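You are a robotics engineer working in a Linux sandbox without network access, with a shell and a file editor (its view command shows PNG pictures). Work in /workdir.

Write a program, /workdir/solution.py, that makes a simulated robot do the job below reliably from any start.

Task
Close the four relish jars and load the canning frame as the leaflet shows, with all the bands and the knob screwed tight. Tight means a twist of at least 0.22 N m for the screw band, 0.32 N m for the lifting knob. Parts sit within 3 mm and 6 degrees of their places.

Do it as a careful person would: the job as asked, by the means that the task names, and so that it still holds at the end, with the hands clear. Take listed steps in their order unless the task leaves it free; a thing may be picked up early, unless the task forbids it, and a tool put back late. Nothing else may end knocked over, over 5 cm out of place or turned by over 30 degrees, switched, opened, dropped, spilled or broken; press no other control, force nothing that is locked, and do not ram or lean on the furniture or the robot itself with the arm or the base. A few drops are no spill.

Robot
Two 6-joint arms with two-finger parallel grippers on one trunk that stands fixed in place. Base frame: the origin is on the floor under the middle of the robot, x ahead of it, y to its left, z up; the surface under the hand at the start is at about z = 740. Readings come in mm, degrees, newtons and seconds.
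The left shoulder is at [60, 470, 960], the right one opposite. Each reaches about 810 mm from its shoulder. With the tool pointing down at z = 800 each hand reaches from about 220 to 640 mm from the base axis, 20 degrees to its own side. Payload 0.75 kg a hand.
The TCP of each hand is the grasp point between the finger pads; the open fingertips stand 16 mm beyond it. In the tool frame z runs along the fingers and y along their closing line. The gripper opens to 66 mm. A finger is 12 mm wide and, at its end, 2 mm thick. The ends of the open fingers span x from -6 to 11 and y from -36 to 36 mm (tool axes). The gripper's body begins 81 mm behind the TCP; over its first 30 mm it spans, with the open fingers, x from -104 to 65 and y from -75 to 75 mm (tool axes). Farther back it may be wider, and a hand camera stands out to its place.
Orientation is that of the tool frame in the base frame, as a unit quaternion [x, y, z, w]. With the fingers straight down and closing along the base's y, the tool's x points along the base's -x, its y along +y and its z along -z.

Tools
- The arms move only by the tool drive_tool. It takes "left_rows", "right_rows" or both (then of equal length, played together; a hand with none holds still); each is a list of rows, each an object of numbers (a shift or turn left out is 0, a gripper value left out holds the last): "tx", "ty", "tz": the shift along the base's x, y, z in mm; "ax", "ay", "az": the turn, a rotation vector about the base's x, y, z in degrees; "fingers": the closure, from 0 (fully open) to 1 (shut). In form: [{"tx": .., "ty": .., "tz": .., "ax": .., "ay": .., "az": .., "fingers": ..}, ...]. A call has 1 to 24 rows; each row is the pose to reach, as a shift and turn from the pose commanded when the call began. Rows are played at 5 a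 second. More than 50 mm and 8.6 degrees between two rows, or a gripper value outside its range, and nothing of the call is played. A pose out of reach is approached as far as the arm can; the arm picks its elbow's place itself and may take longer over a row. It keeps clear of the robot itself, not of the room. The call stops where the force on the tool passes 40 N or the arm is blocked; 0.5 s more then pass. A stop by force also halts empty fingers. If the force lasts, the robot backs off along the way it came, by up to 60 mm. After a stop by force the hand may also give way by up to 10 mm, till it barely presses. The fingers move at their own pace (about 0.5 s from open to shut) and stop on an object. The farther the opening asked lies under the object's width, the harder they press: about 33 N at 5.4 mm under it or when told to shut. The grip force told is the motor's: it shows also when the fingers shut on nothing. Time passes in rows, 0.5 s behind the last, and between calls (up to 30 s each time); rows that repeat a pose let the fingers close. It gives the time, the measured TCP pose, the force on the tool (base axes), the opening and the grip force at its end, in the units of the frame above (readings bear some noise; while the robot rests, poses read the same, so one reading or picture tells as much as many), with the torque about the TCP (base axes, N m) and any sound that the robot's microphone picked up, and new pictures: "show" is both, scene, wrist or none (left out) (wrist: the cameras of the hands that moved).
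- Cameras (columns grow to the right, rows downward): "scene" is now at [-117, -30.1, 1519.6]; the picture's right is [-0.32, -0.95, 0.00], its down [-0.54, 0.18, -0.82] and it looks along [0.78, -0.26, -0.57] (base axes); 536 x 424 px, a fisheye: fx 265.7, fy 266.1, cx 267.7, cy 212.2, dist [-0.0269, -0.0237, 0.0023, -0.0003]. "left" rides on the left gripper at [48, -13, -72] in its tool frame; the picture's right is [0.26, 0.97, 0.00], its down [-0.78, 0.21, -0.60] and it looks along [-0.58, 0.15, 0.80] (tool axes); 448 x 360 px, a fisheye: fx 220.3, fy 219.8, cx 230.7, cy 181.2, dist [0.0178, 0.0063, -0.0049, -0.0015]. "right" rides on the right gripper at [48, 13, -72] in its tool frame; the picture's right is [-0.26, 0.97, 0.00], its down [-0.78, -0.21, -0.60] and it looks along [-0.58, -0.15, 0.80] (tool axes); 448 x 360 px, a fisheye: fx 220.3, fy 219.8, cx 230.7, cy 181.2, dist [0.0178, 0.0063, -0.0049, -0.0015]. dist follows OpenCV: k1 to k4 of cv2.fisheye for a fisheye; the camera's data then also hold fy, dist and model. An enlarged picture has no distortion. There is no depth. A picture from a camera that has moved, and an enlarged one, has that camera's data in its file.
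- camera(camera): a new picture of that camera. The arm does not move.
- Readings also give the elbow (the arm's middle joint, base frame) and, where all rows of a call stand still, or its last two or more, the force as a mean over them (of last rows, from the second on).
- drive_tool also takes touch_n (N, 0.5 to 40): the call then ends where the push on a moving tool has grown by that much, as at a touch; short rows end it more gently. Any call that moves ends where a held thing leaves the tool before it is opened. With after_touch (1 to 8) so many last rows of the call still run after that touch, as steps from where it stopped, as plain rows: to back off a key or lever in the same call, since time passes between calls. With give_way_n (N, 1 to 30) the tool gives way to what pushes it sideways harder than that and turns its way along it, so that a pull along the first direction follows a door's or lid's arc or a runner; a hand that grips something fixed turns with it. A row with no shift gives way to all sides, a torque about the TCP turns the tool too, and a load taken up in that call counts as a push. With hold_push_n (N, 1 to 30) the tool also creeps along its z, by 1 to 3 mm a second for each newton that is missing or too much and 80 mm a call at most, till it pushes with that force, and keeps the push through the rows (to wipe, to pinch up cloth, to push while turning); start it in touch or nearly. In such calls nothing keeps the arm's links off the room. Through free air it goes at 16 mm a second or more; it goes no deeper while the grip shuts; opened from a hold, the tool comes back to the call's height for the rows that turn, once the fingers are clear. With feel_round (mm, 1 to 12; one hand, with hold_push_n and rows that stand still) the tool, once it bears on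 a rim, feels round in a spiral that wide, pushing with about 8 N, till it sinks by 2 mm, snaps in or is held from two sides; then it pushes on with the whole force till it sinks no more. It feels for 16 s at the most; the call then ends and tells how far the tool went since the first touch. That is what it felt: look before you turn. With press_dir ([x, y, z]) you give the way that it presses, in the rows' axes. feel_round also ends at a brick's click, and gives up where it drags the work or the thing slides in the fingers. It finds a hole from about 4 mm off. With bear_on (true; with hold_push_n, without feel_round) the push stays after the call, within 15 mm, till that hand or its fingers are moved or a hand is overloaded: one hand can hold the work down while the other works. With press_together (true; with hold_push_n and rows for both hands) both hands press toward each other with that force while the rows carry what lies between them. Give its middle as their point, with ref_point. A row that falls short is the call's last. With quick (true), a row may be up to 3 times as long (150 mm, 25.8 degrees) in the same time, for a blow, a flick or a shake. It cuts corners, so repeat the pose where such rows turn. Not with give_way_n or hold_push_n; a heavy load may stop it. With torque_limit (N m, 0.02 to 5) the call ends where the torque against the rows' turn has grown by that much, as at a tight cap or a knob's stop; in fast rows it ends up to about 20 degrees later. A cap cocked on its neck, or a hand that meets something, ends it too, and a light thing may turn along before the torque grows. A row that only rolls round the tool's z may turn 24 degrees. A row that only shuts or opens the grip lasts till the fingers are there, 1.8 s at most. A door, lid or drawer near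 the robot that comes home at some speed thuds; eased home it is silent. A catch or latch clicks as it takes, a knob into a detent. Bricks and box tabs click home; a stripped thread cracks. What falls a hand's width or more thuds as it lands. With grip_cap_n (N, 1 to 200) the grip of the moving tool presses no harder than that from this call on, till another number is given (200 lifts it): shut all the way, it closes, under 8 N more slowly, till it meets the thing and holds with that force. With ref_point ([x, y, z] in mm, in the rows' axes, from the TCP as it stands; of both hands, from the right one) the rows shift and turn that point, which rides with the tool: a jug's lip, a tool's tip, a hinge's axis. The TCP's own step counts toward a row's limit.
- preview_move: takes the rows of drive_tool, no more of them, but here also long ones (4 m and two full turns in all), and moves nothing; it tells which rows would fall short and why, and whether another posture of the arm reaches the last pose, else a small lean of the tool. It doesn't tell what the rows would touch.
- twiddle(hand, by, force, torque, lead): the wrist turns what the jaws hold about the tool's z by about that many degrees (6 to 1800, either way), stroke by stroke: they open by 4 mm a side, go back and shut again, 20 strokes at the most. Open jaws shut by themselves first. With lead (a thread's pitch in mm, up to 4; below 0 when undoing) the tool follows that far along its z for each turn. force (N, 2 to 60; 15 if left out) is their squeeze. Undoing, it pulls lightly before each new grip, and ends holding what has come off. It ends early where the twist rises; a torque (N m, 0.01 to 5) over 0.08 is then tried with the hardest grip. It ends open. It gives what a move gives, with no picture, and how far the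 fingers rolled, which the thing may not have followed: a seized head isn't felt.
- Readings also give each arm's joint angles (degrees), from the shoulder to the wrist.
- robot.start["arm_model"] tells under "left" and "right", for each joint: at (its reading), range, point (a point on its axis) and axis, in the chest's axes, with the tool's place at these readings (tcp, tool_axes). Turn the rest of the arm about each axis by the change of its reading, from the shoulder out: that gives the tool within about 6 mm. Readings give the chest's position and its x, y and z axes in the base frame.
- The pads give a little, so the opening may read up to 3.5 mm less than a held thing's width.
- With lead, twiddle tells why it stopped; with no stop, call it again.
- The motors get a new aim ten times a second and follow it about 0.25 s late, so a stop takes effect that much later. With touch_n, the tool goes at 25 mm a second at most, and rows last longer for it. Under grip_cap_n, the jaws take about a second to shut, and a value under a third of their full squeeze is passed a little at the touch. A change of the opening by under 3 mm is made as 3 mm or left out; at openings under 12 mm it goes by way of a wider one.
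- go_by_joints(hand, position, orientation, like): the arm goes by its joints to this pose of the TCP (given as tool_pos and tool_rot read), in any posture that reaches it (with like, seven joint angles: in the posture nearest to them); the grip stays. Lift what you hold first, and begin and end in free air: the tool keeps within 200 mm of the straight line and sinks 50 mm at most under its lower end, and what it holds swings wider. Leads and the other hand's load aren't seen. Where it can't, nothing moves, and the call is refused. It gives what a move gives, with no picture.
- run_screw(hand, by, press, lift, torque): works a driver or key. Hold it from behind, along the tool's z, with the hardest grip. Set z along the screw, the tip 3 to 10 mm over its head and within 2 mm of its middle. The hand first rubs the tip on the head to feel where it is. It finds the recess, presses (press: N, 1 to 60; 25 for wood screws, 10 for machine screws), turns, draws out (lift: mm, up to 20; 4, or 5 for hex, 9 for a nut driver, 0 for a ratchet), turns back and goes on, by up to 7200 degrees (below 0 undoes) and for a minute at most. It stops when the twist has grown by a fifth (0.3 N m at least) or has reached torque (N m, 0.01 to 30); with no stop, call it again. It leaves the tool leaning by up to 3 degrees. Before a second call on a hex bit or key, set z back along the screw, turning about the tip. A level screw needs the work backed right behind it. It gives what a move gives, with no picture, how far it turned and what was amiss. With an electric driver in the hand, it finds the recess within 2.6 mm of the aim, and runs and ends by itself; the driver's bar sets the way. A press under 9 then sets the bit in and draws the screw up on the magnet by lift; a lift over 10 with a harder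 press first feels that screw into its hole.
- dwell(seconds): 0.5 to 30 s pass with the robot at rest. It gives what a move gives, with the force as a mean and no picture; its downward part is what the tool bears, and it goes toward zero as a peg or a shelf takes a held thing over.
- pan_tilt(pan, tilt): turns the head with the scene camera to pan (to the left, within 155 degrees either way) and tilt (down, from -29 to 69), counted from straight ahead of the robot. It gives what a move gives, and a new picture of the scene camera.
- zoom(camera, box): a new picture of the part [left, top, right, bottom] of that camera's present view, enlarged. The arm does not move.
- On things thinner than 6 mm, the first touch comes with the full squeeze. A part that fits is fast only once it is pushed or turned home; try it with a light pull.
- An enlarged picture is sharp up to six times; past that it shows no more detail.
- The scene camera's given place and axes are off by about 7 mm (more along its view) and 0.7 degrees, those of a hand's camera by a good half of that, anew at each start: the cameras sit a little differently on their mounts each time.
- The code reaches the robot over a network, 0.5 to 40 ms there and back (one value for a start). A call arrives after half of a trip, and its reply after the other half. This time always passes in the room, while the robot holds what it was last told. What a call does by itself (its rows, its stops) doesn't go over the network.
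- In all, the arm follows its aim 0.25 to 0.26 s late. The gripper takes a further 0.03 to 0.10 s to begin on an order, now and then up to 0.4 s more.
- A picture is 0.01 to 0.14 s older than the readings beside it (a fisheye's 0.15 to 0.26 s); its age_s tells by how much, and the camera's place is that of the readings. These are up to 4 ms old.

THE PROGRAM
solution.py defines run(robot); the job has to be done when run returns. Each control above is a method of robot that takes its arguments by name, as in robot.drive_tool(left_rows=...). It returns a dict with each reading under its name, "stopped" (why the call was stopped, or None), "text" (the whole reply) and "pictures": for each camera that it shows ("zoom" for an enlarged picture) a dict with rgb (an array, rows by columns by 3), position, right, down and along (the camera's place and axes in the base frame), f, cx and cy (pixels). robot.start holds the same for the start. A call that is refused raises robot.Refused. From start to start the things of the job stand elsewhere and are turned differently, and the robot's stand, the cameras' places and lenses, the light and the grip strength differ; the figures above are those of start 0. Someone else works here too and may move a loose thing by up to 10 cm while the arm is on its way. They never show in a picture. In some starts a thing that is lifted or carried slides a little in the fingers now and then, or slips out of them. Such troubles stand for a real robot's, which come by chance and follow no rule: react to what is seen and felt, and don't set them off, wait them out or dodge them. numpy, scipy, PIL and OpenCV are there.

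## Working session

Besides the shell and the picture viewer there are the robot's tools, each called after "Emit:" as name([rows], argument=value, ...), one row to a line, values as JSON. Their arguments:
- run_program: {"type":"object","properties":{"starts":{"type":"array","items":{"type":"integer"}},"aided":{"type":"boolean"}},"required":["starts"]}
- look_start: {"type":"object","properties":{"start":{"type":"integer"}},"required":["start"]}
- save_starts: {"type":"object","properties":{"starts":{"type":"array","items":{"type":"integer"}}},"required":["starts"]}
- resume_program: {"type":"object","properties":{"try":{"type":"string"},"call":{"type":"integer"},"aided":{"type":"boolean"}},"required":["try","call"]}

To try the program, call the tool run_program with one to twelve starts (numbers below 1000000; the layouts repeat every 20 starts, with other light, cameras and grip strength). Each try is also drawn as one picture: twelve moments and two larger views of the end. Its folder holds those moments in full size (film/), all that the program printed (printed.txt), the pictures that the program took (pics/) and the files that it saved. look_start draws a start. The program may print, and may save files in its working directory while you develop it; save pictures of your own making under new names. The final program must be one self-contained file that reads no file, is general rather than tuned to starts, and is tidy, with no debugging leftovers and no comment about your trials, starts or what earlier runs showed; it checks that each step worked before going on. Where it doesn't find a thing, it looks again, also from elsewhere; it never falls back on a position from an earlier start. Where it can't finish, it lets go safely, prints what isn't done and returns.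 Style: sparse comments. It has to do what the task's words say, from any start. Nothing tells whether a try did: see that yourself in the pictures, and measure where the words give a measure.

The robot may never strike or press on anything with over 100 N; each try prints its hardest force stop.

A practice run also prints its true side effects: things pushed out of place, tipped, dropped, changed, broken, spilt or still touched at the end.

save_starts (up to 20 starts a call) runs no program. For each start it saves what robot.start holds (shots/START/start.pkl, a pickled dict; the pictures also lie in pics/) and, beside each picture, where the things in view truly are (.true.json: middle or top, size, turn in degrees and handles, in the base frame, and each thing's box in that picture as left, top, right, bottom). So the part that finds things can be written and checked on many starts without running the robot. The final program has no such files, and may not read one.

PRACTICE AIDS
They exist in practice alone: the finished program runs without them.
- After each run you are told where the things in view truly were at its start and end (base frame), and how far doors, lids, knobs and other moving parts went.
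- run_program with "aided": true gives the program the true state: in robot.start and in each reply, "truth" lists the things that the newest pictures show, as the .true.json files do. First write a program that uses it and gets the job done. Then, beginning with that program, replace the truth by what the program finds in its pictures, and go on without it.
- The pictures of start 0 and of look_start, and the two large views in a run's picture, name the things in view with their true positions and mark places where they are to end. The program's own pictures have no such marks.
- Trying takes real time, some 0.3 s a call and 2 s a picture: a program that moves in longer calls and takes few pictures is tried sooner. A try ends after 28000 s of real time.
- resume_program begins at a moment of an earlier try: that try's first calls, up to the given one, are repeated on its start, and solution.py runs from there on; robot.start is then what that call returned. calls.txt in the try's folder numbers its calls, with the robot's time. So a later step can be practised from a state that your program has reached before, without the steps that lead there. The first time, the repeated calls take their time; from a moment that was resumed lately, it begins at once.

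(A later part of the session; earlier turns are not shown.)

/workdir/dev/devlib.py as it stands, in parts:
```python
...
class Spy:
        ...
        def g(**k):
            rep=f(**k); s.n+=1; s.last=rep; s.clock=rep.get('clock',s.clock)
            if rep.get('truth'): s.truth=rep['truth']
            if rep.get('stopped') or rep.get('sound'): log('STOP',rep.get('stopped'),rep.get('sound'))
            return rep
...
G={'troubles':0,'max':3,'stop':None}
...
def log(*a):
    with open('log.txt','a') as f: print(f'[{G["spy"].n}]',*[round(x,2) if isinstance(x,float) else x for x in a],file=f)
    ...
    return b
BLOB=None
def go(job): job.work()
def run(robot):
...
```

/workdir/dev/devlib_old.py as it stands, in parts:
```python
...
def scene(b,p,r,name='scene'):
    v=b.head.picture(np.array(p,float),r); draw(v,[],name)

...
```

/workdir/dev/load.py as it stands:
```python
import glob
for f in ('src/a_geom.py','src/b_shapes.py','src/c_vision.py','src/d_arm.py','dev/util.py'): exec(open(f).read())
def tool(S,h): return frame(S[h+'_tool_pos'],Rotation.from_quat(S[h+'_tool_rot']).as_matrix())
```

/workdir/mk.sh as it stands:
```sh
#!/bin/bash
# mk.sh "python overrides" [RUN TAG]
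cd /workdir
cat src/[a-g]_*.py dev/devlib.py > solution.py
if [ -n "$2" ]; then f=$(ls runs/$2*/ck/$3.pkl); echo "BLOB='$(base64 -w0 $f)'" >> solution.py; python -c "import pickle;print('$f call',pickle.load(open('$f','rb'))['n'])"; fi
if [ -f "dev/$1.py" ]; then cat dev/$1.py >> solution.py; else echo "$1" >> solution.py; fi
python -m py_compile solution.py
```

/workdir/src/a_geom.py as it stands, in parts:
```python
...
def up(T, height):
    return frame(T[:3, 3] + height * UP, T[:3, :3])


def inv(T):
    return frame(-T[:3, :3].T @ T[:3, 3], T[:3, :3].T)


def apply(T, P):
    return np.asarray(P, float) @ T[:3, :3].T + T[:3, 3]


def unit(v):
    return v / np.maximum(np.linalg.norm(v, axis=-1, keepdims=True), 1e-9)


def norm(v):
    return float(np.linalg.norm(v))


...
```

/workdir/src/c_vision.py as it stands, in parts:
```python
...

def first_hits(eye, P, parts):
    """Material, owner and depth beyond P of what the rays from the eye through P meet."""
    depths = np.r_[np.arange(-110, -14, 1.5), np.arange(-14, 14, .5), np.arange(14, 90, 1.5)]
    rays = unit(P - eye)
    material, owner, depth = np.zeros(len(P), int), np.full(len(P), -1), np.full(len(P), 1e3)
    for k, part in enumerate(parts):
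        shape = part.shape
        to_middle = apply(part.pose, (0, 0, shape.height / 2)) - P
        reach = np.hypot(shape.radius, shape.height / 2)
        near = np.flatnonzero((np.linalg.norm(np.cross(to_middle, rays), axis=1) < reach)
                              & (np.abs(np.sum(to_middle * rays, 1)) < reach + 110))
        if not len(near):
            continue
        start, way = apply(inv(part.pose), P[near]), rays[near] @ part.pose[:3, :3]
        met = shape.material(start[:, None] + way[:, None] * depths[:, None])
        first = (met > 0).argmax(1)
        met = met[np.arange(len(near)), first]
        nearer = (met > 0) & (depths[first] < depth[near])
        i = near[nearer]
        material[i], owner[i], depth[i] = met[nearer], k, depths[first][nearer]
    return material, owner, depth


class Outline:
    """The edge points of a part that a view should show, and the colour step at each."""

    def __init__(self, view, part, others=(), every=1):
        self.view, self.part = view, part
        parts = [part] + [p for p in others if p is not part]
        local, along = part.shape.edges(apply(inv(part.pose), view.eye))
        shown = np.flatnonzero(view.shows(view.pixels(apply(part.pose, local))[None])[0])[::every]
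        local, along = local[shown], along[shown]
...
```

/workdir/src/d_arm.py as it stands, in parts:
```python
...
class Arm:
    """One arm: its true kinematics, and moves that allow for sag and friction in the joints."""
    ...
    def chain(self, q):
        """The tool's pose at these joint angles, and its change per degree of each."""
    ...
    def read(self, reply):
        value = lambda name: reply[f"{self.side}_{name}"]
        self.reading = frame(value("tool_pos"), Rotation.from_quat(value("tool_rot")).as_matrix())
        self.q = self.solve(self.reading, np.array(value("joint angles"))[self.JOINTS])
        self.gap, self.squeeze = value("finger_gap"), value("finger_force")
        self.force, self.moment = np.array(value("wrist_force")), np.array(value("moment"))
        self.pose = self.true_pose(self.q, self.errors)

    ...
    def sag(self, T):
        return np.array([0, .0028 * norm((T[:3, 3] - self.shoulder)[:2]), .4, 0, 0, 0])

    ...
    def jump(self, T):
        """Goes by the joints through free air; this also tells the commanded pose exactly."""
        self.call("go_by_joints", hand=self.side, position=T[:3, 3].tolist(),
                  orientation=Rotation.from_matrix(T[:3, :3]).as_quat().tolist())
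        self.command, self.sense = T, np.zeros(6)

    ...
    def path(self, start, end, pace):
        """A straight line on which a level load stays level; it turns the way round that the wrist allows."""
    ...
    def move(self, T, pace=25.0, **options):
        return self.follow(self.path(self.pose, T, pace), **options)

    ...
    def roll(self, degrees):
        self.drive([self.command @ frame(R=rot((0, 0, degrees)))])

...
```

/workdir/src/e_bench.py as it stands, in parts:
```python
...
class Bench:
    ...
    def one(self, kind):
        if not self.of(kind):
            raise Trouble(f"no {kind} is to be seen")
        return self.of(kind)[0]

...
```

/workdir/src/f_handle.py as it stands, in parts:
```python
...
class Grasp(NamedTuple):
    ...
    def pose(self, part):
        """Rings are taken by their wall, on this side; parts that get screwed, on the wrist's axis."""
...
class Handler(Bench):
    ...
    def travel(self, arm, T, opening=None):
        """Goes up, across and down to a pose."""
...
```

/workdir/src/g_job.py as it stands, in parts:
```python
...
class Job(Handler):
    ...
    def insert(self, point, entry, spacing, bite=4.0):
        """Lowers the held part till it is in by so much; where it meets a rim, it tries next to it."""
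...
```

View /workdir/tmp/a.png

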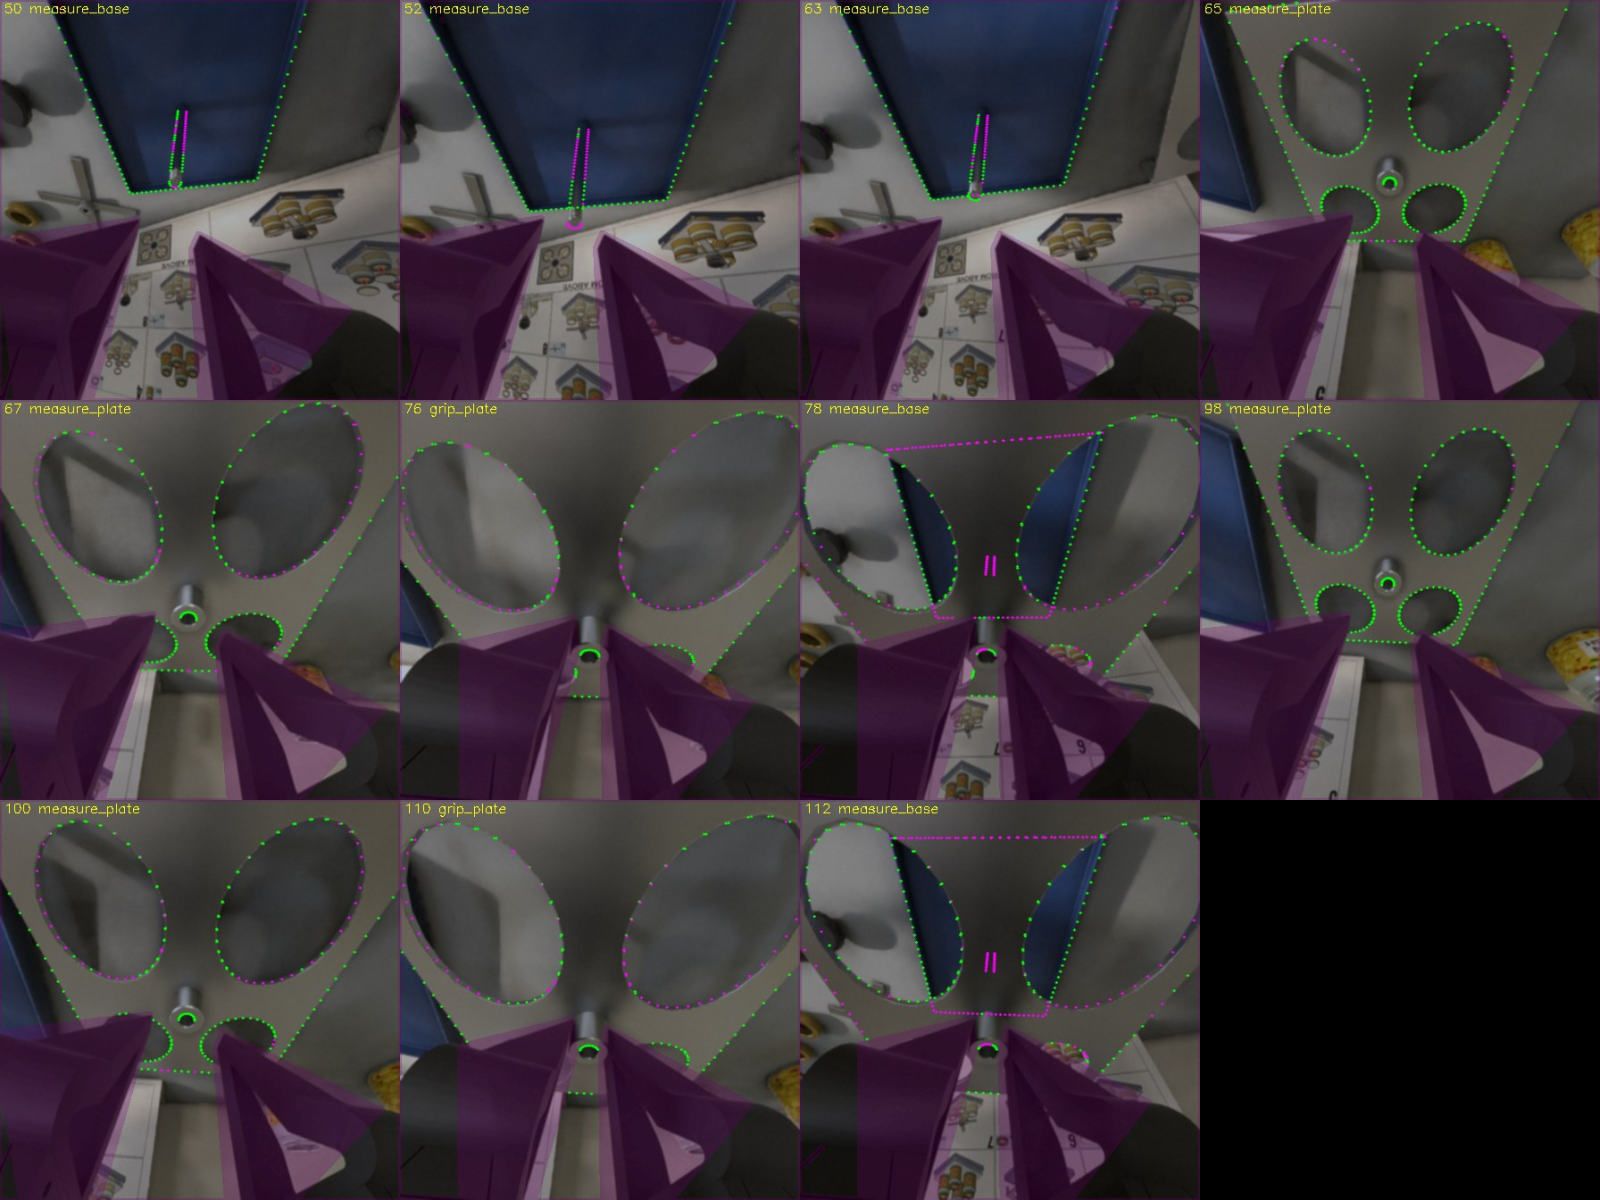

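```bash
cd /workdir && python - <<'EOF'
def sub(f,a,b,n=1):
    s=open(f).read(); assert a in s,(f,a); open(f,'w').write(s.replace(a,b,n))
f='src/c_vision.py'
s=open(f).read()
i,j=s.index('def first_hits'),s.index('class Outline')
s=s[:i]+'''def first_hits(eye, P, parts):
    """Material, owner and depth beyond P of what the rays from the eye through P meet."""
    rays = unit(P - eye)
    material, owner, depth = np.zeros(len(P), int), np.full(len(P), -1), np.full(len(P), 1e3)
    for k, part in enumerate(parts):
        shape = part.shape
        to_middle = apply(part.pose, (0, 0, shape.height / 2)) - P
        reach, abreast = np.hypot(shape.radius, shape.height / 2), np.sum(to_middle * rays, 1)
        near = np.flatnonzero((np.linalg.norm(np.cross(to_middle, rays), axis=1) < reach) & (abreast < reach + 90))
        if not len(near):
            continue
        depths = np.c_[abreast[near, None] + np.arange(-reach, reach, 1.4), np.tile(np.arange(-10, 10, .5), (len(near), 1))]
        start, way = apply(inv(part.pose), P[near]), rays[near] @ part.pose[:3, :3]
        met = shape.material(start[:, None] + way[:, None] * depths[..., None])
        depths[(met == 0) | (depths < -np.linalg.norm(P[near] - eye, axis=1)[:, None])] = 1e3
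        first = np.arange(len(near)), depths.argmin(1)
        nearer = depths[first] < depth[near]
        i = near[nearer]
        material[i], owner[i], depth[i] = met[first][nearer], k, depths[first][nearer]
    return material, owner, depth


'''+s[j:]
open(f,'w').write(s)
sub('dev/devlib.py','BLOB=None\n','''_call=Arm.call
def traced(s,name,**k):
    rep=_call(s,name,**k); st=[f.name for f in traceback.extract_stack()[:-1]]; st=st[st.index('run')+1:] if 'run' in st else st
    G['pending']=(s,dict(n=s.robot.n,side=s.side,stack=st,clock=rep['clock'],q=s.q,pose=s.pose,at=s.at,force=s.force,moment=s.moment,gap=s.gap,squeeze=s.squeeze,sense=s.sense,held=s.held and s.held.kind,sag=s.sag(s.pose),text=rep['text'][:200] if rep['stopped'] or 'out of reach' in rep['text'] else ''))
    return rep
_drive=Arm.drive
def drive(s,*a,**k):
    try: return _drive(s,*a,**k)
    finally:
        if G.get('pending'):
            d=G.pop('pending')[1]; d['qc']=s.q_command
            with open('trace.pkl','ab') as f: pickle.dump(d,f)
            if d['text']: log('TEXT',d['text'])
Arm.call,Arm.drive=traced,drive
BLOB=None
''')
EOF
cat > tr.py <<'EOF'
import sys,glob,pickle,numpy as np
np.set_printoptions(precision=1,suppress=True,linewidth=220,sign=' ',floatmode='fixed')
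def load(run):
    run=sorted(glob.glob('/workdir/runs/*'))[-1] if run=='-' else glob.glob(f'/workdir/runs/{run}*')[0]
    f=open(run+'/trace.pkl','rb'); T=[]
    try:
        while True: T.append(pickle.load(f))
    except EOFError: return T
if __name__=='__main__':
    a,b=int(sys.argv[2]),int(sys.argv[3])
    for d in load(sys.argv[1]):
        if a<=d['n']<=b:
            st=[s for s in d['stack'] if s not in('drive','call','nudge','follow','<lambda>')]
            print(d['n'],st[-1][:7].ljust(7),d['at'],'F',d['force'],'lag',(d['qc']-d['q']+d['sag']),f"Mz {d['moment'][2]:.2f} gap {d['gap']:.0f}")
EOF
python -c "
import json,glob
d=json.load(open(glob.glob('/workdir/shots/2/pics/*scene.true.json')[0])); d=d if isinstance(d,list) else d['things']
for t in d[:5]+d[-2:]: print(t)"; ./mk.sh "G['stop']='jar4'; G['max']=1" 041_start2 begun
```

```text
{'name': 'canning frame base', 'centre': [556.0, -20.0, 799.0], 'size': [170.0, 170.0, 118.0], 'yaw': -95.0, 'tilt': 0, 'foot_top_z': [740.0, 858.0], 'box': [288, 224, 340, 271]}
{'name': 'jar spacer plate', 'centre': [578.0, 177.0, 765.0], 'size': [162.0, 162.0, 50.0], 'yaw': -83.0, 'tilt': 0, 'foot_top_z': [740.0, 790.0], 'box': [242, 215, 287, 253]}
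{'name': 'corn relish jar', 'centre': [726.0, 340.0, 778.0], 'size': [56.0, 56.0, 75.0], 'yaw': 140.0, 'tilt': 0, 'foot_top_z': [740.0, 815.0], 'box': [229, 194, 243, 209]}
{'name': 'sealing ring', 'centre': [430.0, 224.0, 742.0], 'size': [47.0, 47.0, 4.0], 'yaw': -100.0, 'tilt': 0, 'foot_top_z': [740.0, 744.0]}
{'name': 'jar lid', 'centre': [406.0, -493.0, 746.0], 'size': [47.0, 47.0, 12.0], 'yaw': -99.0, 'tilt': 0, 'foot_top_z': [740.0, 752.0], 'box': [427, 286, 440, 299]}
{'name': 'hold-down cross', 'centre': [630.0, -230.0, 749.0], 'size': [129.0, 129.0, 18.0], 'yaw': -90.0, 'tilt': 0, 'foot_top_z': [740.0, 758.0], 'box': [352, 228, 384, 256]}
{'name': 'screw band', 'centre': [403.0, -171.0, 749.0], 'size': [54.0, 54.0, 19.0], 'yaw': -19.0, 'tilt': 0, 'foot_top_z': [740.0, 759.0], 'box': [346, 277, 363, 294]}
runs/041_start2/ck/begun.pkl call 47
```

Emit:
resume_program(try="041_start2", call=47, aided=true)

```text
start 2: the program ran to its end; ended at 218 s after 132 calls; force stops 0; side effects: rack plate is still touched; picture: runs/042_start2/film.png
truly, at the start (base frame, mm): canning frame base middle [556.0, -20.0, 799.0], turned -95.0 degrees; jar spacer plate middle [578.0, 177.0, 765.0], turned -83.0 degrees; corn relish jar middle [726.0, 340.0, 778.0], turned 140.0 degrees; sealing ring middle [430.0, 224.0, 742.0], turned -100.0 degrees; jar lid middle [406.0, -493.0, 746.0], turned -99.0 degrees; corn relish jar middle [494.0, 443.0, 778.0], turned 149.0 degrees; sealing ring middle [425.0, 87.0, 750.0], turned -90.0 degrees; jar lid middle [526.0, -505.0, 746.0], turned 17.0 degrees; corn relish jar middle [603.0, 322.0, 778.0], turned -8.0 degrees; sealing ring middle [425.0, 9.0, 750.0], turned -90.0 degrees; jar lid middle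 [439.0, -377.0, 746.0], turned 67.0 degrees; corn relish jar middle [417.0, 334.0, 778.0], turned -170.0 degrees; sealing ring middle [423.0, -65.0, 750.0], turned -84.0 degrees; jar lid middle [490.0, -254.0, 746.0], turned 4.0 degrees; hold-down cross middle [630.0, -230.0, 749.0], turned -90.0 degrees; screw band middle [403.0, -171.0, 749.0], turned -19.0 degrees
truly, at the end (base frame, mm): canning frame base middle [556.0, -20.0, 799.0], turned -95.0 degrees; jar spacer plate middle [563.0, -21.0, 865.0], turned 176.0 degrees; corn relish jar middle [726.0, 340.0, 778.0], turned 140.0 degrees; sealing ring middle [430.0, 224.0, 742.0], turned -100.0 degrees; jar lid middle [406.0, -493.0, 746.0], turned -99.0 degrees; corn relish jar middle [494.0, 443.0, 778.0], turned 149.0 degrees; sealing ring middle [425.0, 87.0, 750.0], turned -90.0 degrees; jar lid middle [526.0, -505.0, 746.0], turned 17.0 degrees; corn relish jar middle [603.0, 322.0, 778.0], turned -8.0 degrees; sealing ring middle [425.0, 9.0, 750.0], turned -90.0 degrees; jar lid middle [439.0, -377.0, 746.0], turned 67.0 degrees; corn relish jar middle [417.0, 334.0, 778.0], turned -170.0 degrees; sealing ring middle [423.0, -65.0, 750.0], turned -84.0 degrees; jar lid middle [490.0, -254.0, 746.0], turned 4.0 degrees; hold-down cross middle [630.0, -230.0, 749.0], turned -90.0 degrees; screw band middle [403.0, -171.0, 749.0], turned -19.0 degrees
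179 trouble the plate does not go in
last None real 121
```

```bash
cd /workdir && python tr.py - 48 112; tail -3 runs/042*/log.txt
```

```text
49 travel  [ 574.9  182.9  838.4] F [ 0.3  0.3  0.7] lag [ 0.1  0.8  0.9 -0.3 -0.6  0.3] Mz 0.06 gap 40
51 move    [ 577.5  185.8  795.4] F [ 0.1  0.0  1.1] lag [-0.3  1.1  0.5 -0.4 -0.4  0.2] Mz 0.06 gap 40
53 settle  [ 578.8  188.0  793.7] F [-1.0  1.6  0.5] lag [-0.2  0.2 -0.2 -0.2 -0.1 -0.1] Mz 0.05 gap 40
54 settle  [ 580.3  186.3  793.6] F [ 1.2 -1.3  0.0] lag [ 0.2  0.2 -0.1 -0.4  0.2 -0.0] Mz 0.06 gap 40
55 settle  [ 580.4  186.9  794.1] F [ 2.2 -1.0 -0.1] lag [ 0.2  0.1 -0.0 -0.1  0.6 -0.1] Mz -0.01 gap 40
56 settle  [ 578.2  189.3  793.2] F [-1.7  2.6 -1.3] lag [ 0.2  0.1 -0.2 -0.1  0.2  0.0] Mz -0.04 gap 40
57 settle  [ 578.3  186.2  793.0] F [ 1.1 -1.4  0.5] lag [ 0.1  0.1 -0.3 -0.1 -0.1 -0.2] Mz 0.07 gap 40
58 settle  [ 579.1  185.5  793.1] F [-1.0  2.4  0.6] lag [-0.2  0.1 -0.1 -0.2 -0.0 -0.0] Mz 0.07 gap 40
59 settle  [ 579.3  185.9  793.6] F [-2.9  3.1 -0.2] lag [-0.2  0.0  0.1 -0.2  0.2  0.0] Mz -0.06 gap 40
60 lower   [ 579.6  187.5  786.0] F [-4.7  4.1  0.3] lag [-0.1  1.1  0.2 -0.3  0.0  0.2] Mz -0.05 gap 40
61 lower   [ 580.2  187.1  782.0] F [-6.0  4.7  0.9] lag [ 0.2  0.8  0.6 -0.4 -0.5  0.6] Mz -0.06 gap 40
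62 lower   [ 580.1  186.9  781.1] F [-0.3  0.9  0.8] lag [ 0.2  1.0  0.7 -0.4 -0.6  0.5] Mz 0.09 gap 40
63 lower   [ 580.1  186.4  779.2] F [ 0.3  0.2  0.7] lag [ 0.2  1.2  0.5 -0.3 -0.3  0.2] Mz 0.08 gap 40
64 lower   [ 577.0  187.4  773.4] F [-0.2 -0.9  1.5] lag [ 0.1  1.5 -0.6 -0.2  0.5 -0.4] Mz 0.05 gap 40
65 set_fin [ 576.8  186.6  774.1] F [-4.6  3.9 -2.6] lag [-0.0  0.4 -0.2 -0.4  0.1  0.0] Mz -0.07 gap 19
66 move    [ 577.3  185.7  794.9] F [ 4.8 -4.0 -4.3] lag [-0.0 -1.8  0.4 -0.1  0.0 -0.2] Mz -0.05 gap 19
69 travel  [ 541.4    5.8  901.0] F [ 1.0 -1.1  0.2] lag [ 0.1  1.5 -0.5 -0.0  0.0  0.1] Mz -0.04 gap 19
71 bring   [556.9 -10.9 872.5] F [-1.1  0.5 -0.9] lag [ 0.0  1.5 -0.3  0.7 -0.1 -0.7] Mz -0.04 gap 19
73 move    [555.8 -10.5 865.4] F [-4.7  4.8 -1.4] lag [-0.1  1.7 -1.3 -0.2  0.5  0.3] Mz 0.04 gap 19
74 settle  [556.4 -10.6 865.6] F [-3.6  4.2 -2.3] lag [-0.0  0.7 -1.0 -0.2 -0.3  0.1] Mz -0.02 gap 19
75 settle  [559.1 -12.0 869.2] F [-2.5  3.5 -1.2] lag [-0.0  0.7 -0.5  0.0 -0.3  0.0] Mz 0.02 gap 19
76 settle  [558.5 -11.9 863.0] F [-0.4  1.6 -1.4] lag [ 0.1  1.2  0.1  0.3 -0.1 -0.2] Mz -0.01 gap 19
77 settle  [557.4 -11.3 860.9] F [ 3.0 -2.0 -1.9] lag [-0.0  0.1 -0.1  0.2 -0.0 -0.1] Mz 0.01 gap 19
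78 settle  [556.5 -10.7 860.5] F [ 6.8 -5.4 -2.4] lag [-0.0 -0.8 -0.9 -0.1  0.2  0.2] Mz -0.04 gap 19
79 settle  [556.2 -10.9 862.2] F [-0.8  0.8 -3.4] lag [-0.0 -0.9 -0.7 -0.1 -0.3  0.3] Mz 0.00 gap 19
80 settle  [558.3 -10.8 860.6] F [ 2.2 -1.5 -2.8] lag [-0.0 -0.1 -0.8 -0.3  0.0  0.5] Mz 0.03 gap 19
81 settle  [557.8  -9.5 860.5] F [ 1.9 -1.9 -4.0] lag [ 0.3 -1.0 -1.5 -0.3  0.5  0.6] Mz 0.00 gap 19
82 lower   [559.0 -12.5 861.9] F [ 1.2 -2.0 -0.6] lag [ 0.2  1.1 -0.7  0.2  0.4  0.1] Mz -0.03 gap 19
83 move    [556.0 -11.0 860.4] F [ 0.7  0.0 -4.1] lag [ 0.1 -1.2 -1.3 -0.4  0.4  0.5] Mz 0.02 gap 19
84 settle  [561.9 -11.1 867.3] F [ 4.0 -3.3 -3.4] lag [ 0.0 -1.4 -0.7 -0.3 -0.2  0.4] Mz -0.03 gap 19
85 settle  [561.5 -10.4 865.9] F [-4.0  3.1 -2.4] lag [ 0.3  0.5  0.1  0.0 -0.4  0.2] Mz 0.01 gap 19
86 settle  [559.3 -10.9 865.7] F [-2.5  3.2 -2.6] lag [ 0.3 -0.4 -0.3 -0.1 -0.4  0.4] Mz 0.03 gap 19
87 settle  [559.6 -11.7 867.3] F [-2.9  1.3 -2.6] lag [ 0.1 -0.3 -0.2  0.0 -0.9  0.1] Mz -0.01 gap 19
88 settle  [561.0 -12.9 864.7] F [ 2.3 -3.1 -1.7] lag [-0.0  0.7 -0.4 -0.2  0.2  0.4] Mz -0.02 gap 19
89 settle  [559.6 -11.7 865.6] F [-1.8  1.5 -2.6] lag [-0.1 -0.3 -0.1  0.0 -0.3  0.1] Mz 0.01 gap 19
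90 settle  [560.3 -12.1 866.4] F [ 0.8 -1.5 -2.0] lag [-0.2 -0.2 -0.3  0.2 -0.3 -0.0] Mz -0.04 gap 19
91 settle  [560.1 -12.3 866.0] F [ 4.2 -5.1 -1.7] lag [-0.2 -0.2 -0.5 -0.3  0.4  0.4] Mz 0.03 gap 19
92 lower   [560.7 -10.7 862.8] F [-0.9  1.1 -1.9] lag [-0.2  1.1 -0.2  0.6 -0.2 -0.4] Mz 0.03 gap 19
93 lower   [561.5 -11.7 862.7] F [ 1.9 -0.1 -0.9] lag [ 0.1  1.3  0.0  0.3 -0.4 -0.3] Mz 0.00 gap 19
94 move    [559.7 -10.8 863.0] F [-0.1  1.0 -4.3] lag [ 0.1 -1.6 -0.3  0.0 -0.2  0.3] Mz 0.02 gap 19
95 settle  [558.1  -9.5 860.5] F [ 7.5 -6.6 -0.9] lag [-0.2 -0.6 -0.5 -0.0  0.2  0.3] Mz -0.01 gap 19
96 settle  [558.9  -8.9 865.2] F [ 0.7  0.1 -4.0] lag [-0.2 -1.6 -0.1  0.2 -0.6 -0.0] Mz 0.02 gap 19
97 lower   [560.5  -9.8 862.7] F [ 2.0 -2.1 -1.3] lag [ 0.0  0.6  0.1 -0.1 -0.1  0.2] Mz -0.03 gap 19
98 lower   [560.2  -9.5 862.1] F [ 2.5 -0.8  0.2] lag [-0.0  0.8  0.5  0.2 -0.5 -0.1] Mz -0.01 gap 19
99 move    [558.4  -8.9 863.7] F [-0.3  0.1 -4.8] lag [-0.0 -1.5 -0.2 -0.2 -0.3  0.3] Mz 0.00 gap 19
100 settle  [558.0  -7.9 863.6] F [ 2.1 -2.2 -3.0] lag [ 0.2 -0.5  0.0 -0.1 -0.2  0.3] Mz 0.00 gap 19
101 settle  [556.2  -9.4 863.6] F [ 3.2 -2.6 -2.3] lag [ 0.1 -0.4 -0.2  0.1  0.1  0.0] Mz -0.01 gap 19
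102 lower   [556.5  -9.4 860.5] F [ 2.0 -2.9 -0.4] lag [ 0.0  0.6  0.2  0.2 -0.2  0.0] Mz 0.00 gap 19
103 lower   [557.0  -9.7 860.5] F [ 1.2  0.1  1.3] lag [-0.0  0.9  0.4  0.4 -0.3 -0.2] Mz -0.01 gap 19
104 move    [555.9  -8.7 865.3] F [ 7.1 -6.4 -3.3] lag [-0.0 -0.9 -1.1 -0.1  0.5  0.4] Mz 0.02 gap 19
105 settle  [553.9 -10.2 863.6] F [-2.3  2.0 -2.8] lag [ 0.1  0.1 -1.3  0.1  0.3 -0.0] Mz -0.01 gap 19
106 settle  [555.1 -11.0 866.7] F [-1.4  2.2 -2.9] lag [ 0.1  0.1 -0.8  0.2 -0.2 -0.1] Mz 0.05 gap 19
107 lower   [557.1 -13.3 868.0] F [ 0.9 -1.2 -0.3] lag [ 0.1  1.3  0.1  0.4 -0.2 -0.5] Mz -0.01 gap 19
108 move    [555.5 -12.8 872.1] F [ 0.2  0.8 -4.2] lag [ 0.1 -1.4 -0.0  0.1 -0.6 -0.0] Mz 0.02 gap 19
109 settle  [555.0 -12.3 861.7] F [ 3.8 -3.1 -2.2] lag [ 0.1  0.6 -0.7  0.2  0.1 -0.3] Mz -0.03 gap 19
110 settle  [557.1 -15.0 869.6] F [ 0.6 -1.0 -3.5] lag [ 0.1 -1.3 -0.4 -0.1 -0.4  0.3] Mz 0.03 gap 19
111 settle  [556.7 -14.5 868.5] F [ 0.5 -0.8 -1.0] lag [-0.2  0.8  0.3  0.5 -0.5 -0.3] Mz 0.00 gap 19
112 settle  [555.5 -13.7 862.4] F [-0.1 -0.8 -1.6] lag [-0.1  0.9 -0.4  0.3  0.1 -0.4] Mz 0.05 gap 19
[178] peck plate [ 4.5 -3.3] [ 6.5 -4.3 92.3] [-2.6  3.  -1.3]
[179] TROUBLE the plate does not go in ['place_plate', 'insert']
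[179] CHECKPOINT end clock 218.3 real 121
```

```bash
cd /workdir && cat dev/load.py; head -c 600 runs/042_start2/calls.txt; cat > tmp/an.py <<'EOF'
exec(open('dev/load.py').read())
from tr import load
class R: pass
r=R(); r.start=pickle.load(open('shots/2/start.pkl','rb')); A=Arm(r,'left')
T=load('042')
np.set_printoptions(precision=2,suppress=True,linewidth=220,sign=' ',floatmode='fixed')
p=T[0]
for d in T[:36]:
    J=A.chain(d['q'])[1]; tau=(J[:3].T@d['force']*57.3/1000+J[3:].T@d['moment'])
    print(d['n'],d['stack'][-3][:6],'dqc',(d['qc']-p['qc'])[[0,1,2,4]],'dq',(d['q']-p['q'])[[0,1,2,4]],'lag',(d['qc']-d['q']+d['sag'])[[0,1,2,4]],'tau',tau[[0,1,2,4]]); p=d
print(T[5]['q'],T[30]['q'])
EOF
PYTHONPATH=. python tmp/an.py
```

```text
import glob
for f in ('src/a_geom.py','src/b_shapes.py','src/c_vision.py','src/d_arm.py','dev/util.py'): exec(open(f).read())
def tool(S,h): return frame(S[h+'_tool_pos'],Rotation.from_quat(S[h+'_tool_rot']).as_matrix())
1 3.1 s go_by_joints
2 5.9 s go_by_joints
3 7.0 s pan_tilt
4 7.1 s zoom
5 7.1 s zoom
6 7.1 s zoom
7 7.2 s zoom
8 37.5 s go_by_joints
9 39.2 s drive_tool
10 39.2 s camera
11 41.5 s drive_tool
12 41.5 s camera
13 41.6 s zoom
14 43.7 s drive_tool
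15 43.7 s camera
16 47.0 s drive_tool
17 47.0 s camera
18 47.0 s zoom
19 49.2 s drive_tool
20 49.2 s camera
21 52.1 s drive_tool
22 52.1 s camera
23 52.1 s zoom
24 57.5 s drive_tool
25 63.5 s go_by_joints
26 65.6 s go_by_joints
27 67.3 s drive_tool
28 67.3 s camera
29 69.6 s drive_tool
30 69.6 s camera
31 69.7 s zoom
32 71.9 s drive_tool
33 71.9 s cameraTraceback (most recent call last):
  File "/workdir/tmp/an.py", line 1, in <module>
    exec(open('dev/load.py').read())
    ~~~~^^^^^^^^^^^^^^^^^^^^^^^^^^^^
  File "<string>", line 2, in <module>
  File "<string>", line 4, in <module>
ModuleNotFoundError: No module named 'cv2'
```

```bash
cd /workdir && sed -i '1a sys.path.insert(0,"/workdir")' tmp/an.py && python tmp/an.py
```

```text
49 follow dqc [ 0.00  0.00  0.00  0.00] dq [ 0.00  0.00  0.00  0.00] lag [ 0.05  0.84  0.90 -0.59] tau [-0.30 -0.31 -0.11  0.13]
51 follow dqc [-0.74  3.71  1.16 -4.19] dq [-0.42  3.47  1.57 -4.36] lag [-0.27  1.08  0.48 -0.41] tau [-0.09 -0.57 -0.26  0.11]
53 nudge dqc [-0.17 -0.92 -0.28 -0.23] dq [-0.27 -0.03  0.40 -0.52] lag [-0.16  0.19 -0.19 -0.12] tau [-0.57  0.06  0.39  0.48]
54 nudge dqc [ 0.26 -0.00  0.00 -0.21] dq [-0.05 -0.02 -0.06 -0.55] lag [ 0.15  0.21 -0.13  0.21] tau [ 0.25 -0.17 -0.36 -0.25]
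55 nudge dqc [ 0.05 -0.00  0.00  0.61] dq [ 0.05  0.07 -0.09  0.22] lag [ 0.15  0.14 -0.05  0.61] tau [-0.13 -0.38 -0.65 -0.51]
56 nudge dqc [ 0.09 -0.00  0.00  0.24] dq [ 0.01  0.03  0.15  0.66] lag [ 0.23  0.10 -0.19  0.19] tau [-0.79  1.09  1.02  0.48]
57 nudge dqc [ 0.06 -0.00  0.00 -0.84] dq [ 0.17 -0.04  0.06 -0.53] lag [ 0.12  0.14 -0.25 -0.12] tau [ 0.32 -0.48 -0.52 -0.25]
58 nudge dqc [-0.31 -0.00  0.00 -0.11] dq [-0.02  0.03 -0.11 -0.19] lag [-0.17  0.11 -0.14 -0.04] tau [-1.00  0.05  0.47  0.58]
59 nudge dqc [-0.07 -0.00  0.00  0.46] dq [-0.04  0.08 -0.25  0.25] lag [-0.20  0.03  0.11  0.18] tau [-0.66  0.69  1.06  0.74]
60 nudge dqc [-0.03  1.67  0.35 -0.84] dq [-0.12  0.62  0.29 -0.68] lag [-0.12  1.08  0.17  0.02] tau [-0.65  0.76  1.46  1.14]
61 nudge dqc [ 0.28  0.48 -0.27 -0.38] dq [-0.01  0.76 -0.74  0.13] lag [ 0.18  0.81  0.64 -0.48] tau [-0.57  0.66  1.65  1.41]
62 nudge dqc [ 0.07  0.33 -0.01 -0.10] dq [ 0.04  0.15 -0.08  0.01] lag [ 0.21  0.99  0.71 -0.59] tau [-0.46 -0.25  0.06  0.30]
63 nudge dqc [ 0.06  0.30 -0.01 -0.07] dq [ 0.04  0.10  0.20 -0.40] lag [ 0.22  1.20  0.49 -0.27] tau [-0.27 -0.35 -0.15  0.10]
64 nudge dqc [ 0.04  0.31 -0.02  0.15] dq [ 0.13  0.03  1.11 -0.58] lag [ 0.13  1.47 -0.64  0.47] tau [ 0.47 -0.87 -0.48  0.00]
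65 nudge dqc [-0.11 -0.92  0.00 -0.00] dq [ 0.03  0.11 -0.44  0.35] lag [-0.01  0.44 -0.20  0.12] tau [-0.55  2.45  2.25  1.01]
66 follow dqc [ 0.01 -4.33 -0.28  2.38] dq [ 0.02 -2.07 -0.90  2.47] lag [-0.02 -1.81  0.42  0.03] tau [ 0.65  1.53 -0.35 -1.36]
69 follow dqc [  0.72 -10.49   5.22 -27.57] dq [  0.55 -13.63   6.12 -27.55] lag [ 0.14  1.52 -0.48  0.01] tau [ 0.10 -0.10 -0.30 -0.16]
71 follow dqc [  0.10   8.28 -10.22   1.87] dq [  0.21   8.36 -10.44   2.02] lag [ 0.03  1.51 -0.25 -0.13] tau [ 0.33  0.79  0.69  0.39]
73 follow dqc [-0.42  0.79 -1.29  0.82] dq [-0.27  0.63 -0.20  0.20] lag [-0.12  1.66 -1.33  0.48] tau [-0.12  1.48  1.94  1.23]
74 nudge dqc [ 0.10 -0.92  0.28 -0.86] dq [ 0.00  0.04 -0.09 -0.09] lag [-0.02  0.70 -0.97 -0.28] tau [-0.30  2.11  2.16  1.24]
75 nudge dqc [ 0.00 -0.00  0.00 -0.39] dq [ 0.00  0.05 -0.47 -0.41] lag [-0.02  0.66 -0.49 -0.26] tau [-0.53  1.24  1.43  0.89]
76 nudge dqc [ 0.14  1.08  0.62 -0.05] dq [ 0.04  0.50  0.06 -0.17] lag [ 0.07  1.24  0.07 -0.14] tau [-0.58  1.06  0.84  0.35]
77 nudge dqc [-0.11 -0.92 -0.28  0.61] dq [ 0.01  0.18 -0.16  0.47] lag [-0.04  0.13 -0.05 -0.01] tau [-0.48  1.02  0.05 -0.39]
78 nudge dqc [ 0.00 -1.05 -0.51  0.30] dq [-0.00 -0.15  0.30  0.07] lag [-0.03 -0.76 -0.87  0.23] tau [-0.60  1.00 -0.74 -1.11]
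79 nudge dqc [ 0.00 -0.14 -0.26  0.04] dq [ 0.01  0.03 -0.44  0.53] lag [-0.04 -0.94 -0.69 -0.27] tau [-0.01  2.40  1.58  0.52]
80 nudge dqc [-0.13  0.92  0.28 -0.69] dq [-0.15  0.05  0.43 -0.99] lag [-0.02 -0.07 -0.84  0.04] tau [-0.35  1.74  0.63 -0.11]
81 nudge dqc [ 0.28 -1.06 -0.53  0.73] dq [-0.02 -0.13  0.13  0.31] lag [ 0.28 -1.00 -1.50  0.47] tau [ 0.02  2.43  0.98 -0.11]
82 nudge dqc [ 0.10  2.05  0.93 -1.17] dq [ 0.20 -0.02  0.15 -1.12] lag [ 0.19  1.08 -0.72  0.41] tau [ 0.43  0.38 -0.06 -0.13]
83 follow dqc [-0.05 -2.52 -0.22  0.65] dq [ 0.04 -0.21  0.35  0.70] lag [ 0.10 -1.24 -1.29  0.37] tau [-0.36  2.67  1.46  0.25]
84 nudge dqc [-0.37 -0.15 -0.26 -0.87] dq [-0.28 -0.01 -0.85 -0.33] lag [ 0.01 -1.37 -0.70 -0.17] tau [-0.27  2.06  0.46 -0.36]
85 nudge dqc [ 0.30  1.94  0.76 -0.05] dq [-0.02  0.08  0.00  0.17] lag [ 0.33  0.48  0.06 -0.40] tau [ 0.39  1.98  1.94  1.03]
86 nudge dqc [ 0.10 -0.92 -0.28  0.36] dq [ 0.13 -0.08  0.05  0.38] lag [ 0.31 -0.36 -0.27 -0.41] tau [-0.40  2.00  1.77  0.82]
87 nudge dqc [-0.12 -0.00  0.00 -0.62] dq [ 0.08 -0.05 -0.11 -0.10] lag [ 0.11 -0.31 -0.17 -0.94] tau [ 0.77  2.12  1.77  0.90]
88 nudge dqc [-0.16  1.01  0.48 -0.37] dq [-0.02  0.04  0.73 -1.49] lag [-0.03  0.67 -0.42  0.18] tau [ 0.44  1.00  0.05 -0.28]
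89 nudge dqc [-0.06 -0.92 -0.28  0.76] dq [ 0.02  0.04 -0.56  1.24] lag [-0.11 -0.30 -0.14 -0.31] tau [ 0.12  1.93  1.50  0.63]
90 nudge dqc [-0.05 -0.00  0.00 -0.41] dq [ 0.03 -0.11  0.17 -0.42] lag [-0.19 -0.19 -0.31 -0.30] tau [ 0.39  1.35  0.59  0.07]
[ 41.58  59.20  49.10 -38.13  73.34 -81.58] [  42.15   54.76   43.15    9.99   47.98  161.06]
```

```bash
cd /workdir && sed -i "s/q=s.q,pose=s.pose,/q=s.q,raw=np.array(rep[s.side+'_joint angles'])[s.JOINTS],reading=s.reading,command=s.command,pose=s.pose,/" dev/devlib.py && cat > dev/x1.py <<'EOF'
def go(job):
    arm,plate=job.left,job.one('plate'); g=Grasp(45,35,180)
    job.travel(arm,up(g.pose(plate),80),40)
    arm.move(up(g.pose(plate),60),12)
    for k in range(3): arm.drive([arm.command])
    for j,n,d in((1,8,.3),(4,6,.15),(2,8,.2),(0,5,.1)):
        for k in range(n):
            q=arm.q_command; q[j]+=d
            arm.drive([arm.chain(q)[0]])
EOF
./mk.sh x1 041_start2 begun; cat > tmp/an.py <<'EOF'
exec(open('dev/load.py').read())
sys.path.insert(0,"/workdir")
from tr import load
T=load(sys.argv[1])
np.set_printoptions(precision=2,suppress=True,linewidth=220,sign=' ',floatmode='fixed')
p=T[1]
for d in T[1:int(sys.argv[2])]:
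    print(d['n'],'qc',(d['qc']-T[1]['qc'])[[0,1,2,4]],'q',(d['q']-T[1]['q'])[[0,1,2,4]],'raw',(d['raw']-T[1]['raw'])[[0,1,2,4]],(d['at']-T[1]['at']).round(1),d['force'][2]); p=d
print(T[1]['q'],T[1]['raw'],T[1]['qc'])
EOF
```

```text
runs/041_start2/ck/begun.pkl call 47
```

Emit:
resume_program(try="041_start2", call=47)

```text
start 2: the program ran to its end; ended at 130 s after 33 calls; force stops 0; side effects: none; picture: runs/043_start2/film.png
truly, at the start (base frame, mm): canning frame base middle [556.0, -20.0, 799.0], turned -95.0 degrees; jar spacer plate middle [578.0, 177.0, 765.0], turned -83.0 degrees; corn relish jar middle [726.0, 340.0, 778.0], turned 140.0 degrees; sealing ring middle [430.0, 224.0, 742.0], turned -100.0 degrees; jar lid middle [406.0, -493.0, 746.0], turned -99.0 degrees; corn relish jar middle [494.0, 443.0, 778.0], turned 149.0 degrees; sealing ring middle [425.0, 87.0, 750.0], turned -90.0 degrees; jar lid middle [526.0, -505.0, 746.0], turned 17.0 degrees; corn relish jar middle [603.0, 322.0, 778.0], turned -8.0 degrees; sealing ring middle [425.0, 9.0, 750.0], turned -90.0 degrees; jar lid middle [439.0, -377.0, 746.0], turned 67.0 degrees; corn relish jar middle [417.0, 334.0, 778.0], turned -170.0 degrees; sealing ring middle [423.0, -65.0, 750.0], turned -84.0 degrees; jar lid middle [490.0, -254.0, 746.0], turned 4.0 degrees; hold-down cross middle [630.0, -230.0, 749.0], turned -90.0 degrees; screw band middle [403.0, -171.0, 749.0], turned -19.0 degrees
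truly, at the end (base frame, mm): canning frame base middle [556.0, -20.0, 799.0], turned -95.0 degrees; jar spacer plate middle [578.0, 177.0, 765.0], turned -83.0 degrees; corn relish jar middle [726.0, 340.0, 778.0], turned 140.0 degrees; jar lid middle [406.0, -493.0, 746.0], turned -99.0 degrees; corn relish jar middle [494.0, 443.0, 778.0], turned 149.0 degrees; jar lid middle [526.0, -505.0, 746.0], turned 17.0 degrees; corn relish jar middle [603.0, 322.0, 778.0], turned -8.0 degrees; jar lid middle [439.0, -377.0, 746.0], turned 67.0 degrees; corn relish jar middle [417.0, 334.0, 778.0], turned -170.0 degrees; jar lid middle [490.0, -254.0, 746.0], turned 4.0 degrees; hold-down cross middle [630.0, -230.0, 749.0], turned -90.0 degrees; screw band middle [403.0, -171.0, 749.0], turned -19.0 degrees; screw band middle [583.0, -341.0, 749.0], turned -93.0 degrees; screw band middle [682.0, -349.0, 749.0], turned -107.0 degrees; screw band middle [681.0, -440.0, 749.0], turned -159.0 degrees; lifting knob middle [507.0, -189.0, 752.0], turned -8.0 degrees
last None real 18
```

```bash
cd /workdir && python tmp/an.py - 40
```

```text
50 qc [ 0.00  0.00  0.00  0.00] q [ 0.00  0.00  0.00  0.00] raw [ 0.00  0.00  0.00  0.00] [ 0.00  0.00  0.00] 1.7
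51 qc [ 0.00 -0.00  0.00 -0.00] q [-0.01 -0.04  0.14 -0.08] raw [ 0.00  0.00  0.10  0.00] [-0.10  0.20 -0.30] 1.9
52 qc [ 0.00 -0.00  0.00 -0.00] q [-0.01  0.02  0.07 -0.07] raw [ 0.00  0.00  0.10  0.00] [-0.00  0.10 -0.50] 1.7
53 qc [ 0.00 -0.00  0.00 -0.00] q [-0.01 -0.02  0.19 -0.17] raw [ 0.00  0.00  0.10  0.00] [ 0.00  0.20 -0.70] 1.4
54 qc [ 0.00  0.30  0.00 -0.00] q [-0.01  0.63  0.05  0.04] raw [ 0.00  0.70  0.00  0.20] [-1.20  1.30 -6.50] 0.2
55 qc [ 0.00  0.60  0.00 -0.00] q [-0.03  0.84 -0.13  0.18] raw [ 0.00  0.80  0.00  0.20] [-1.30  1.60 -7.80] 1.4
56 qc [ 0.00  0.90  0.00 -0.00] q [-0.08  1.35 -0.02 -0.05] raw [-0.10  1.40 -0.10  0.10] [ -1.80   2.50 -13.70] 0.4
57 qc [ 0.00  1.20  0.00 -0.00] q [-0.10  1.41  0.03 -0.14] raw [-0.10  1.50  0.00  0.00] [ -1.50   2.80 -14.30] 1.6
58 qc [ 0.00  1.50  0.00 -0.00] q [-0.09  2.06 -0.28  0.21] raw [-0.10  2.10 -0.30  0.30] [ -2.50   3.90 -19.10] 0.5
59 qc [ 0.00  1.80  0.00 -0.00] q [-0.12  1.96 -0.05 -0.02] raw [-0.10  2.10 -0.30  0.30] [ -2.60   3.80 -19.50] 1.6
60 qc [ 0.00  2.10  0.00 -0.00] q [-0.13  2.38 -0.19  0.09] raw [-0.10  2.40 -0.30  0.20] [ -3.10   4.60 -23.00] 0.7
61 qc [ 0.00  2.40  0.00 -0.00] q [-0.15  2.74 -0.31  0.13] raw [-0.10  2.70 -0.20  0.10] [ -3.40   5.10 -26.00] 1.2
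62 qc [ 0.00  2.40  0.00  0.15] q [-0.13  2.76 -0.25  0.08] raw [-0.10  2.80 -0.20  0.10] [ -3.60   5.00 -26.50] 1.2
63 qc [ 0.00  2.40  0.00  0.30] q [-0.12  2.82 -0.29  0.14] raw [-0.10  2.80 -0.20  0.10] [ -3.70   5.20 -26.80] 0.6
64 qc [ 0.00  2.40  0.00  0.45] q [-0.10  3.02 -0.32  0.47] raw [-0.10  3.00 -0.20  0.50] [ -4.80   6.20 -28.40] 1.4
65 qc [ 0.00  2.40  0.00  0.60] q [-0.14  2.99 -0.26  0.43] raw [-0.10  3.00 -0.10  0.50] [ -4.90   6.40 -28.70] 1.2
66 qc [ 0.00  2.40  0.00  0.75] q [-0.16  2.93 -0.09  0.33] raw [-0.10  3.00 -0.10  0.50] [ -5.00   6.70 -29.00] 0.4
67 qc [ 0.00  2.40  0.00  0.90] q [-0.12  3.42 -0.99  1.38] raw [-0.10  3.40 -0.90  1.40] [ -5.30   7.80 -28.60] 0.6
68 qc [ 0.00  2.40  0.20  0.90] q [-0.12  3.39 -0.90  1.33] raw [-0.10  3.40 -0.90  1.50] [ -5.40   7.90 -28.80] 0.7
69 qc [ 0.00  2.40  0.40  0.90] q [-0.16  3.26 -0.28  0.94] raw [-0.10  3.40 -0.50  1.20] [ -6.30   8.60 -30.80] 0.9
70 qc [ 0.00  2.40  0.60  0.90] q [-0.17  3.33 -0.14  0.91] raw [-0.10  3.40 -0.20  1.10] [ -7.20   9.00 -32.60] -0.1
71 qc [ 0.00  2.40  0.80  0.90] q [-0.13  3.33  0.54  0.79] raw [-0.10  3.40  0.40  0.90] [ -9.00  10.60 -35.70] 0.8
72 qc [ 0.00  2.40  1.00  0.90] q [-0.13  3.41  0.47  0.89] raw [-0.10  3.40  0.50  0.90] [ -9.20  10.80 -36.00] 1.2
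73 qc [ 0.00  2.40  1.20  0.90] q [-0.15  3.41  1.11  0.69] raw [-0.10  3.40  1.10  0.70] [-10.90  12.30 -39.30] -0.3
74 qc [ 0.00  2.40  1.40  0.90] q [-0.17  3.33  1.27  0.62] raw [-0.10  3.40  1.10  0.80] [-11.00  12.60 -39.30] 0.8
75 qc [ 0.00  2.40  1.60  0.90] q [-0.14  3.39  1.55  0.65] raw [-0.20  3.40  1.50  0.70] [-12.10  13.60 -41.10] 0.0
76 qc [ 0.10  2.40  1.60  0.90] q [-0.18  3.44  1.43  0.74] raw [-0.20  3.40  1.60  0.70] [-12.20  13.70 -41.20] 0.1
77 qc [ 0.20  2.40  1.60  0.90] q [-0.18  3.40  1.51  0.70] raw [-0.20  3.40  1.60  0.70] [-12.30  13.80 -41.30] -0.3
78 qc [ 0.30  2.40  1.60  0.90] q [-0.16  3.46  1.40  0.87] raw [-0.10  3.40  1.60  0.80] [-12.50  13.80 -41.20] 0.6
79 qc [ 0.40  2.40  1.60  0.90] q [-0.03  3.39  1.35  1.00] raw [ 0.00  3.40  1.30  1.10] [-13.00  12.90 -40.10] 0.6
80 qc [ 0.50  2.40  1.60  0.90] q [ 0.09  3.33  1.28  1.07] raw [ 0.10  3.40  1.10  1.20] [-13.30  11.70 -39.10] 0.5
[ 42.24  55.08  48.34 -37.36  77.00 -83.95] [ 42.20  55.00  48.40 -37.40  76.90 -83.90] [ 42.04  55.01  47.74 -37.61  77.10 -83.86]
```

```bash
cd /workdir && cat > dev/x1.py <<'EOF'
np.set_printoptions(precision=2,suppress=True,linewidth=220,sign=' ',floatmode='fixed')
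def go(job):
    arm,plate=job.left,job.one('plate'); g=Grasp(45,35,180)
    job.travel(arm,up(g.pose(plate),110),40)
    arm.move(up(g.pose(plate),90),12)
    raw=lambda: np.array(G['spy'].last['left_joint angles'])[arm.JOINTS]
    q0=arm.q_command; a0=arm.at
    def show(t): log(t,arm.q_command-q0,raw()-q0,(arm.at-a0).round(1),arm.force,f"{(arm.moment@arm.pose[:3,2]):.2f}",G['spy'].clock)
    for k in range(14):
        arm.roll(.15); show('roll')
    for j,n,d in((1,4,.3),(4,10,.15),(2,6,.2),(4,8,-.15),(0,5,.1)):
        for k in range(n):
            q=arm.q_command; q[j]+=d
            arm.jump(arm.chain(q)[0]); show(f'jump{j}')
    print(G['spy'].last['text'][:300])
EOF
./mk.sh x1 041_start2 begun
```

```text
runs/041_start2/ck/begun.pkl call 47
```

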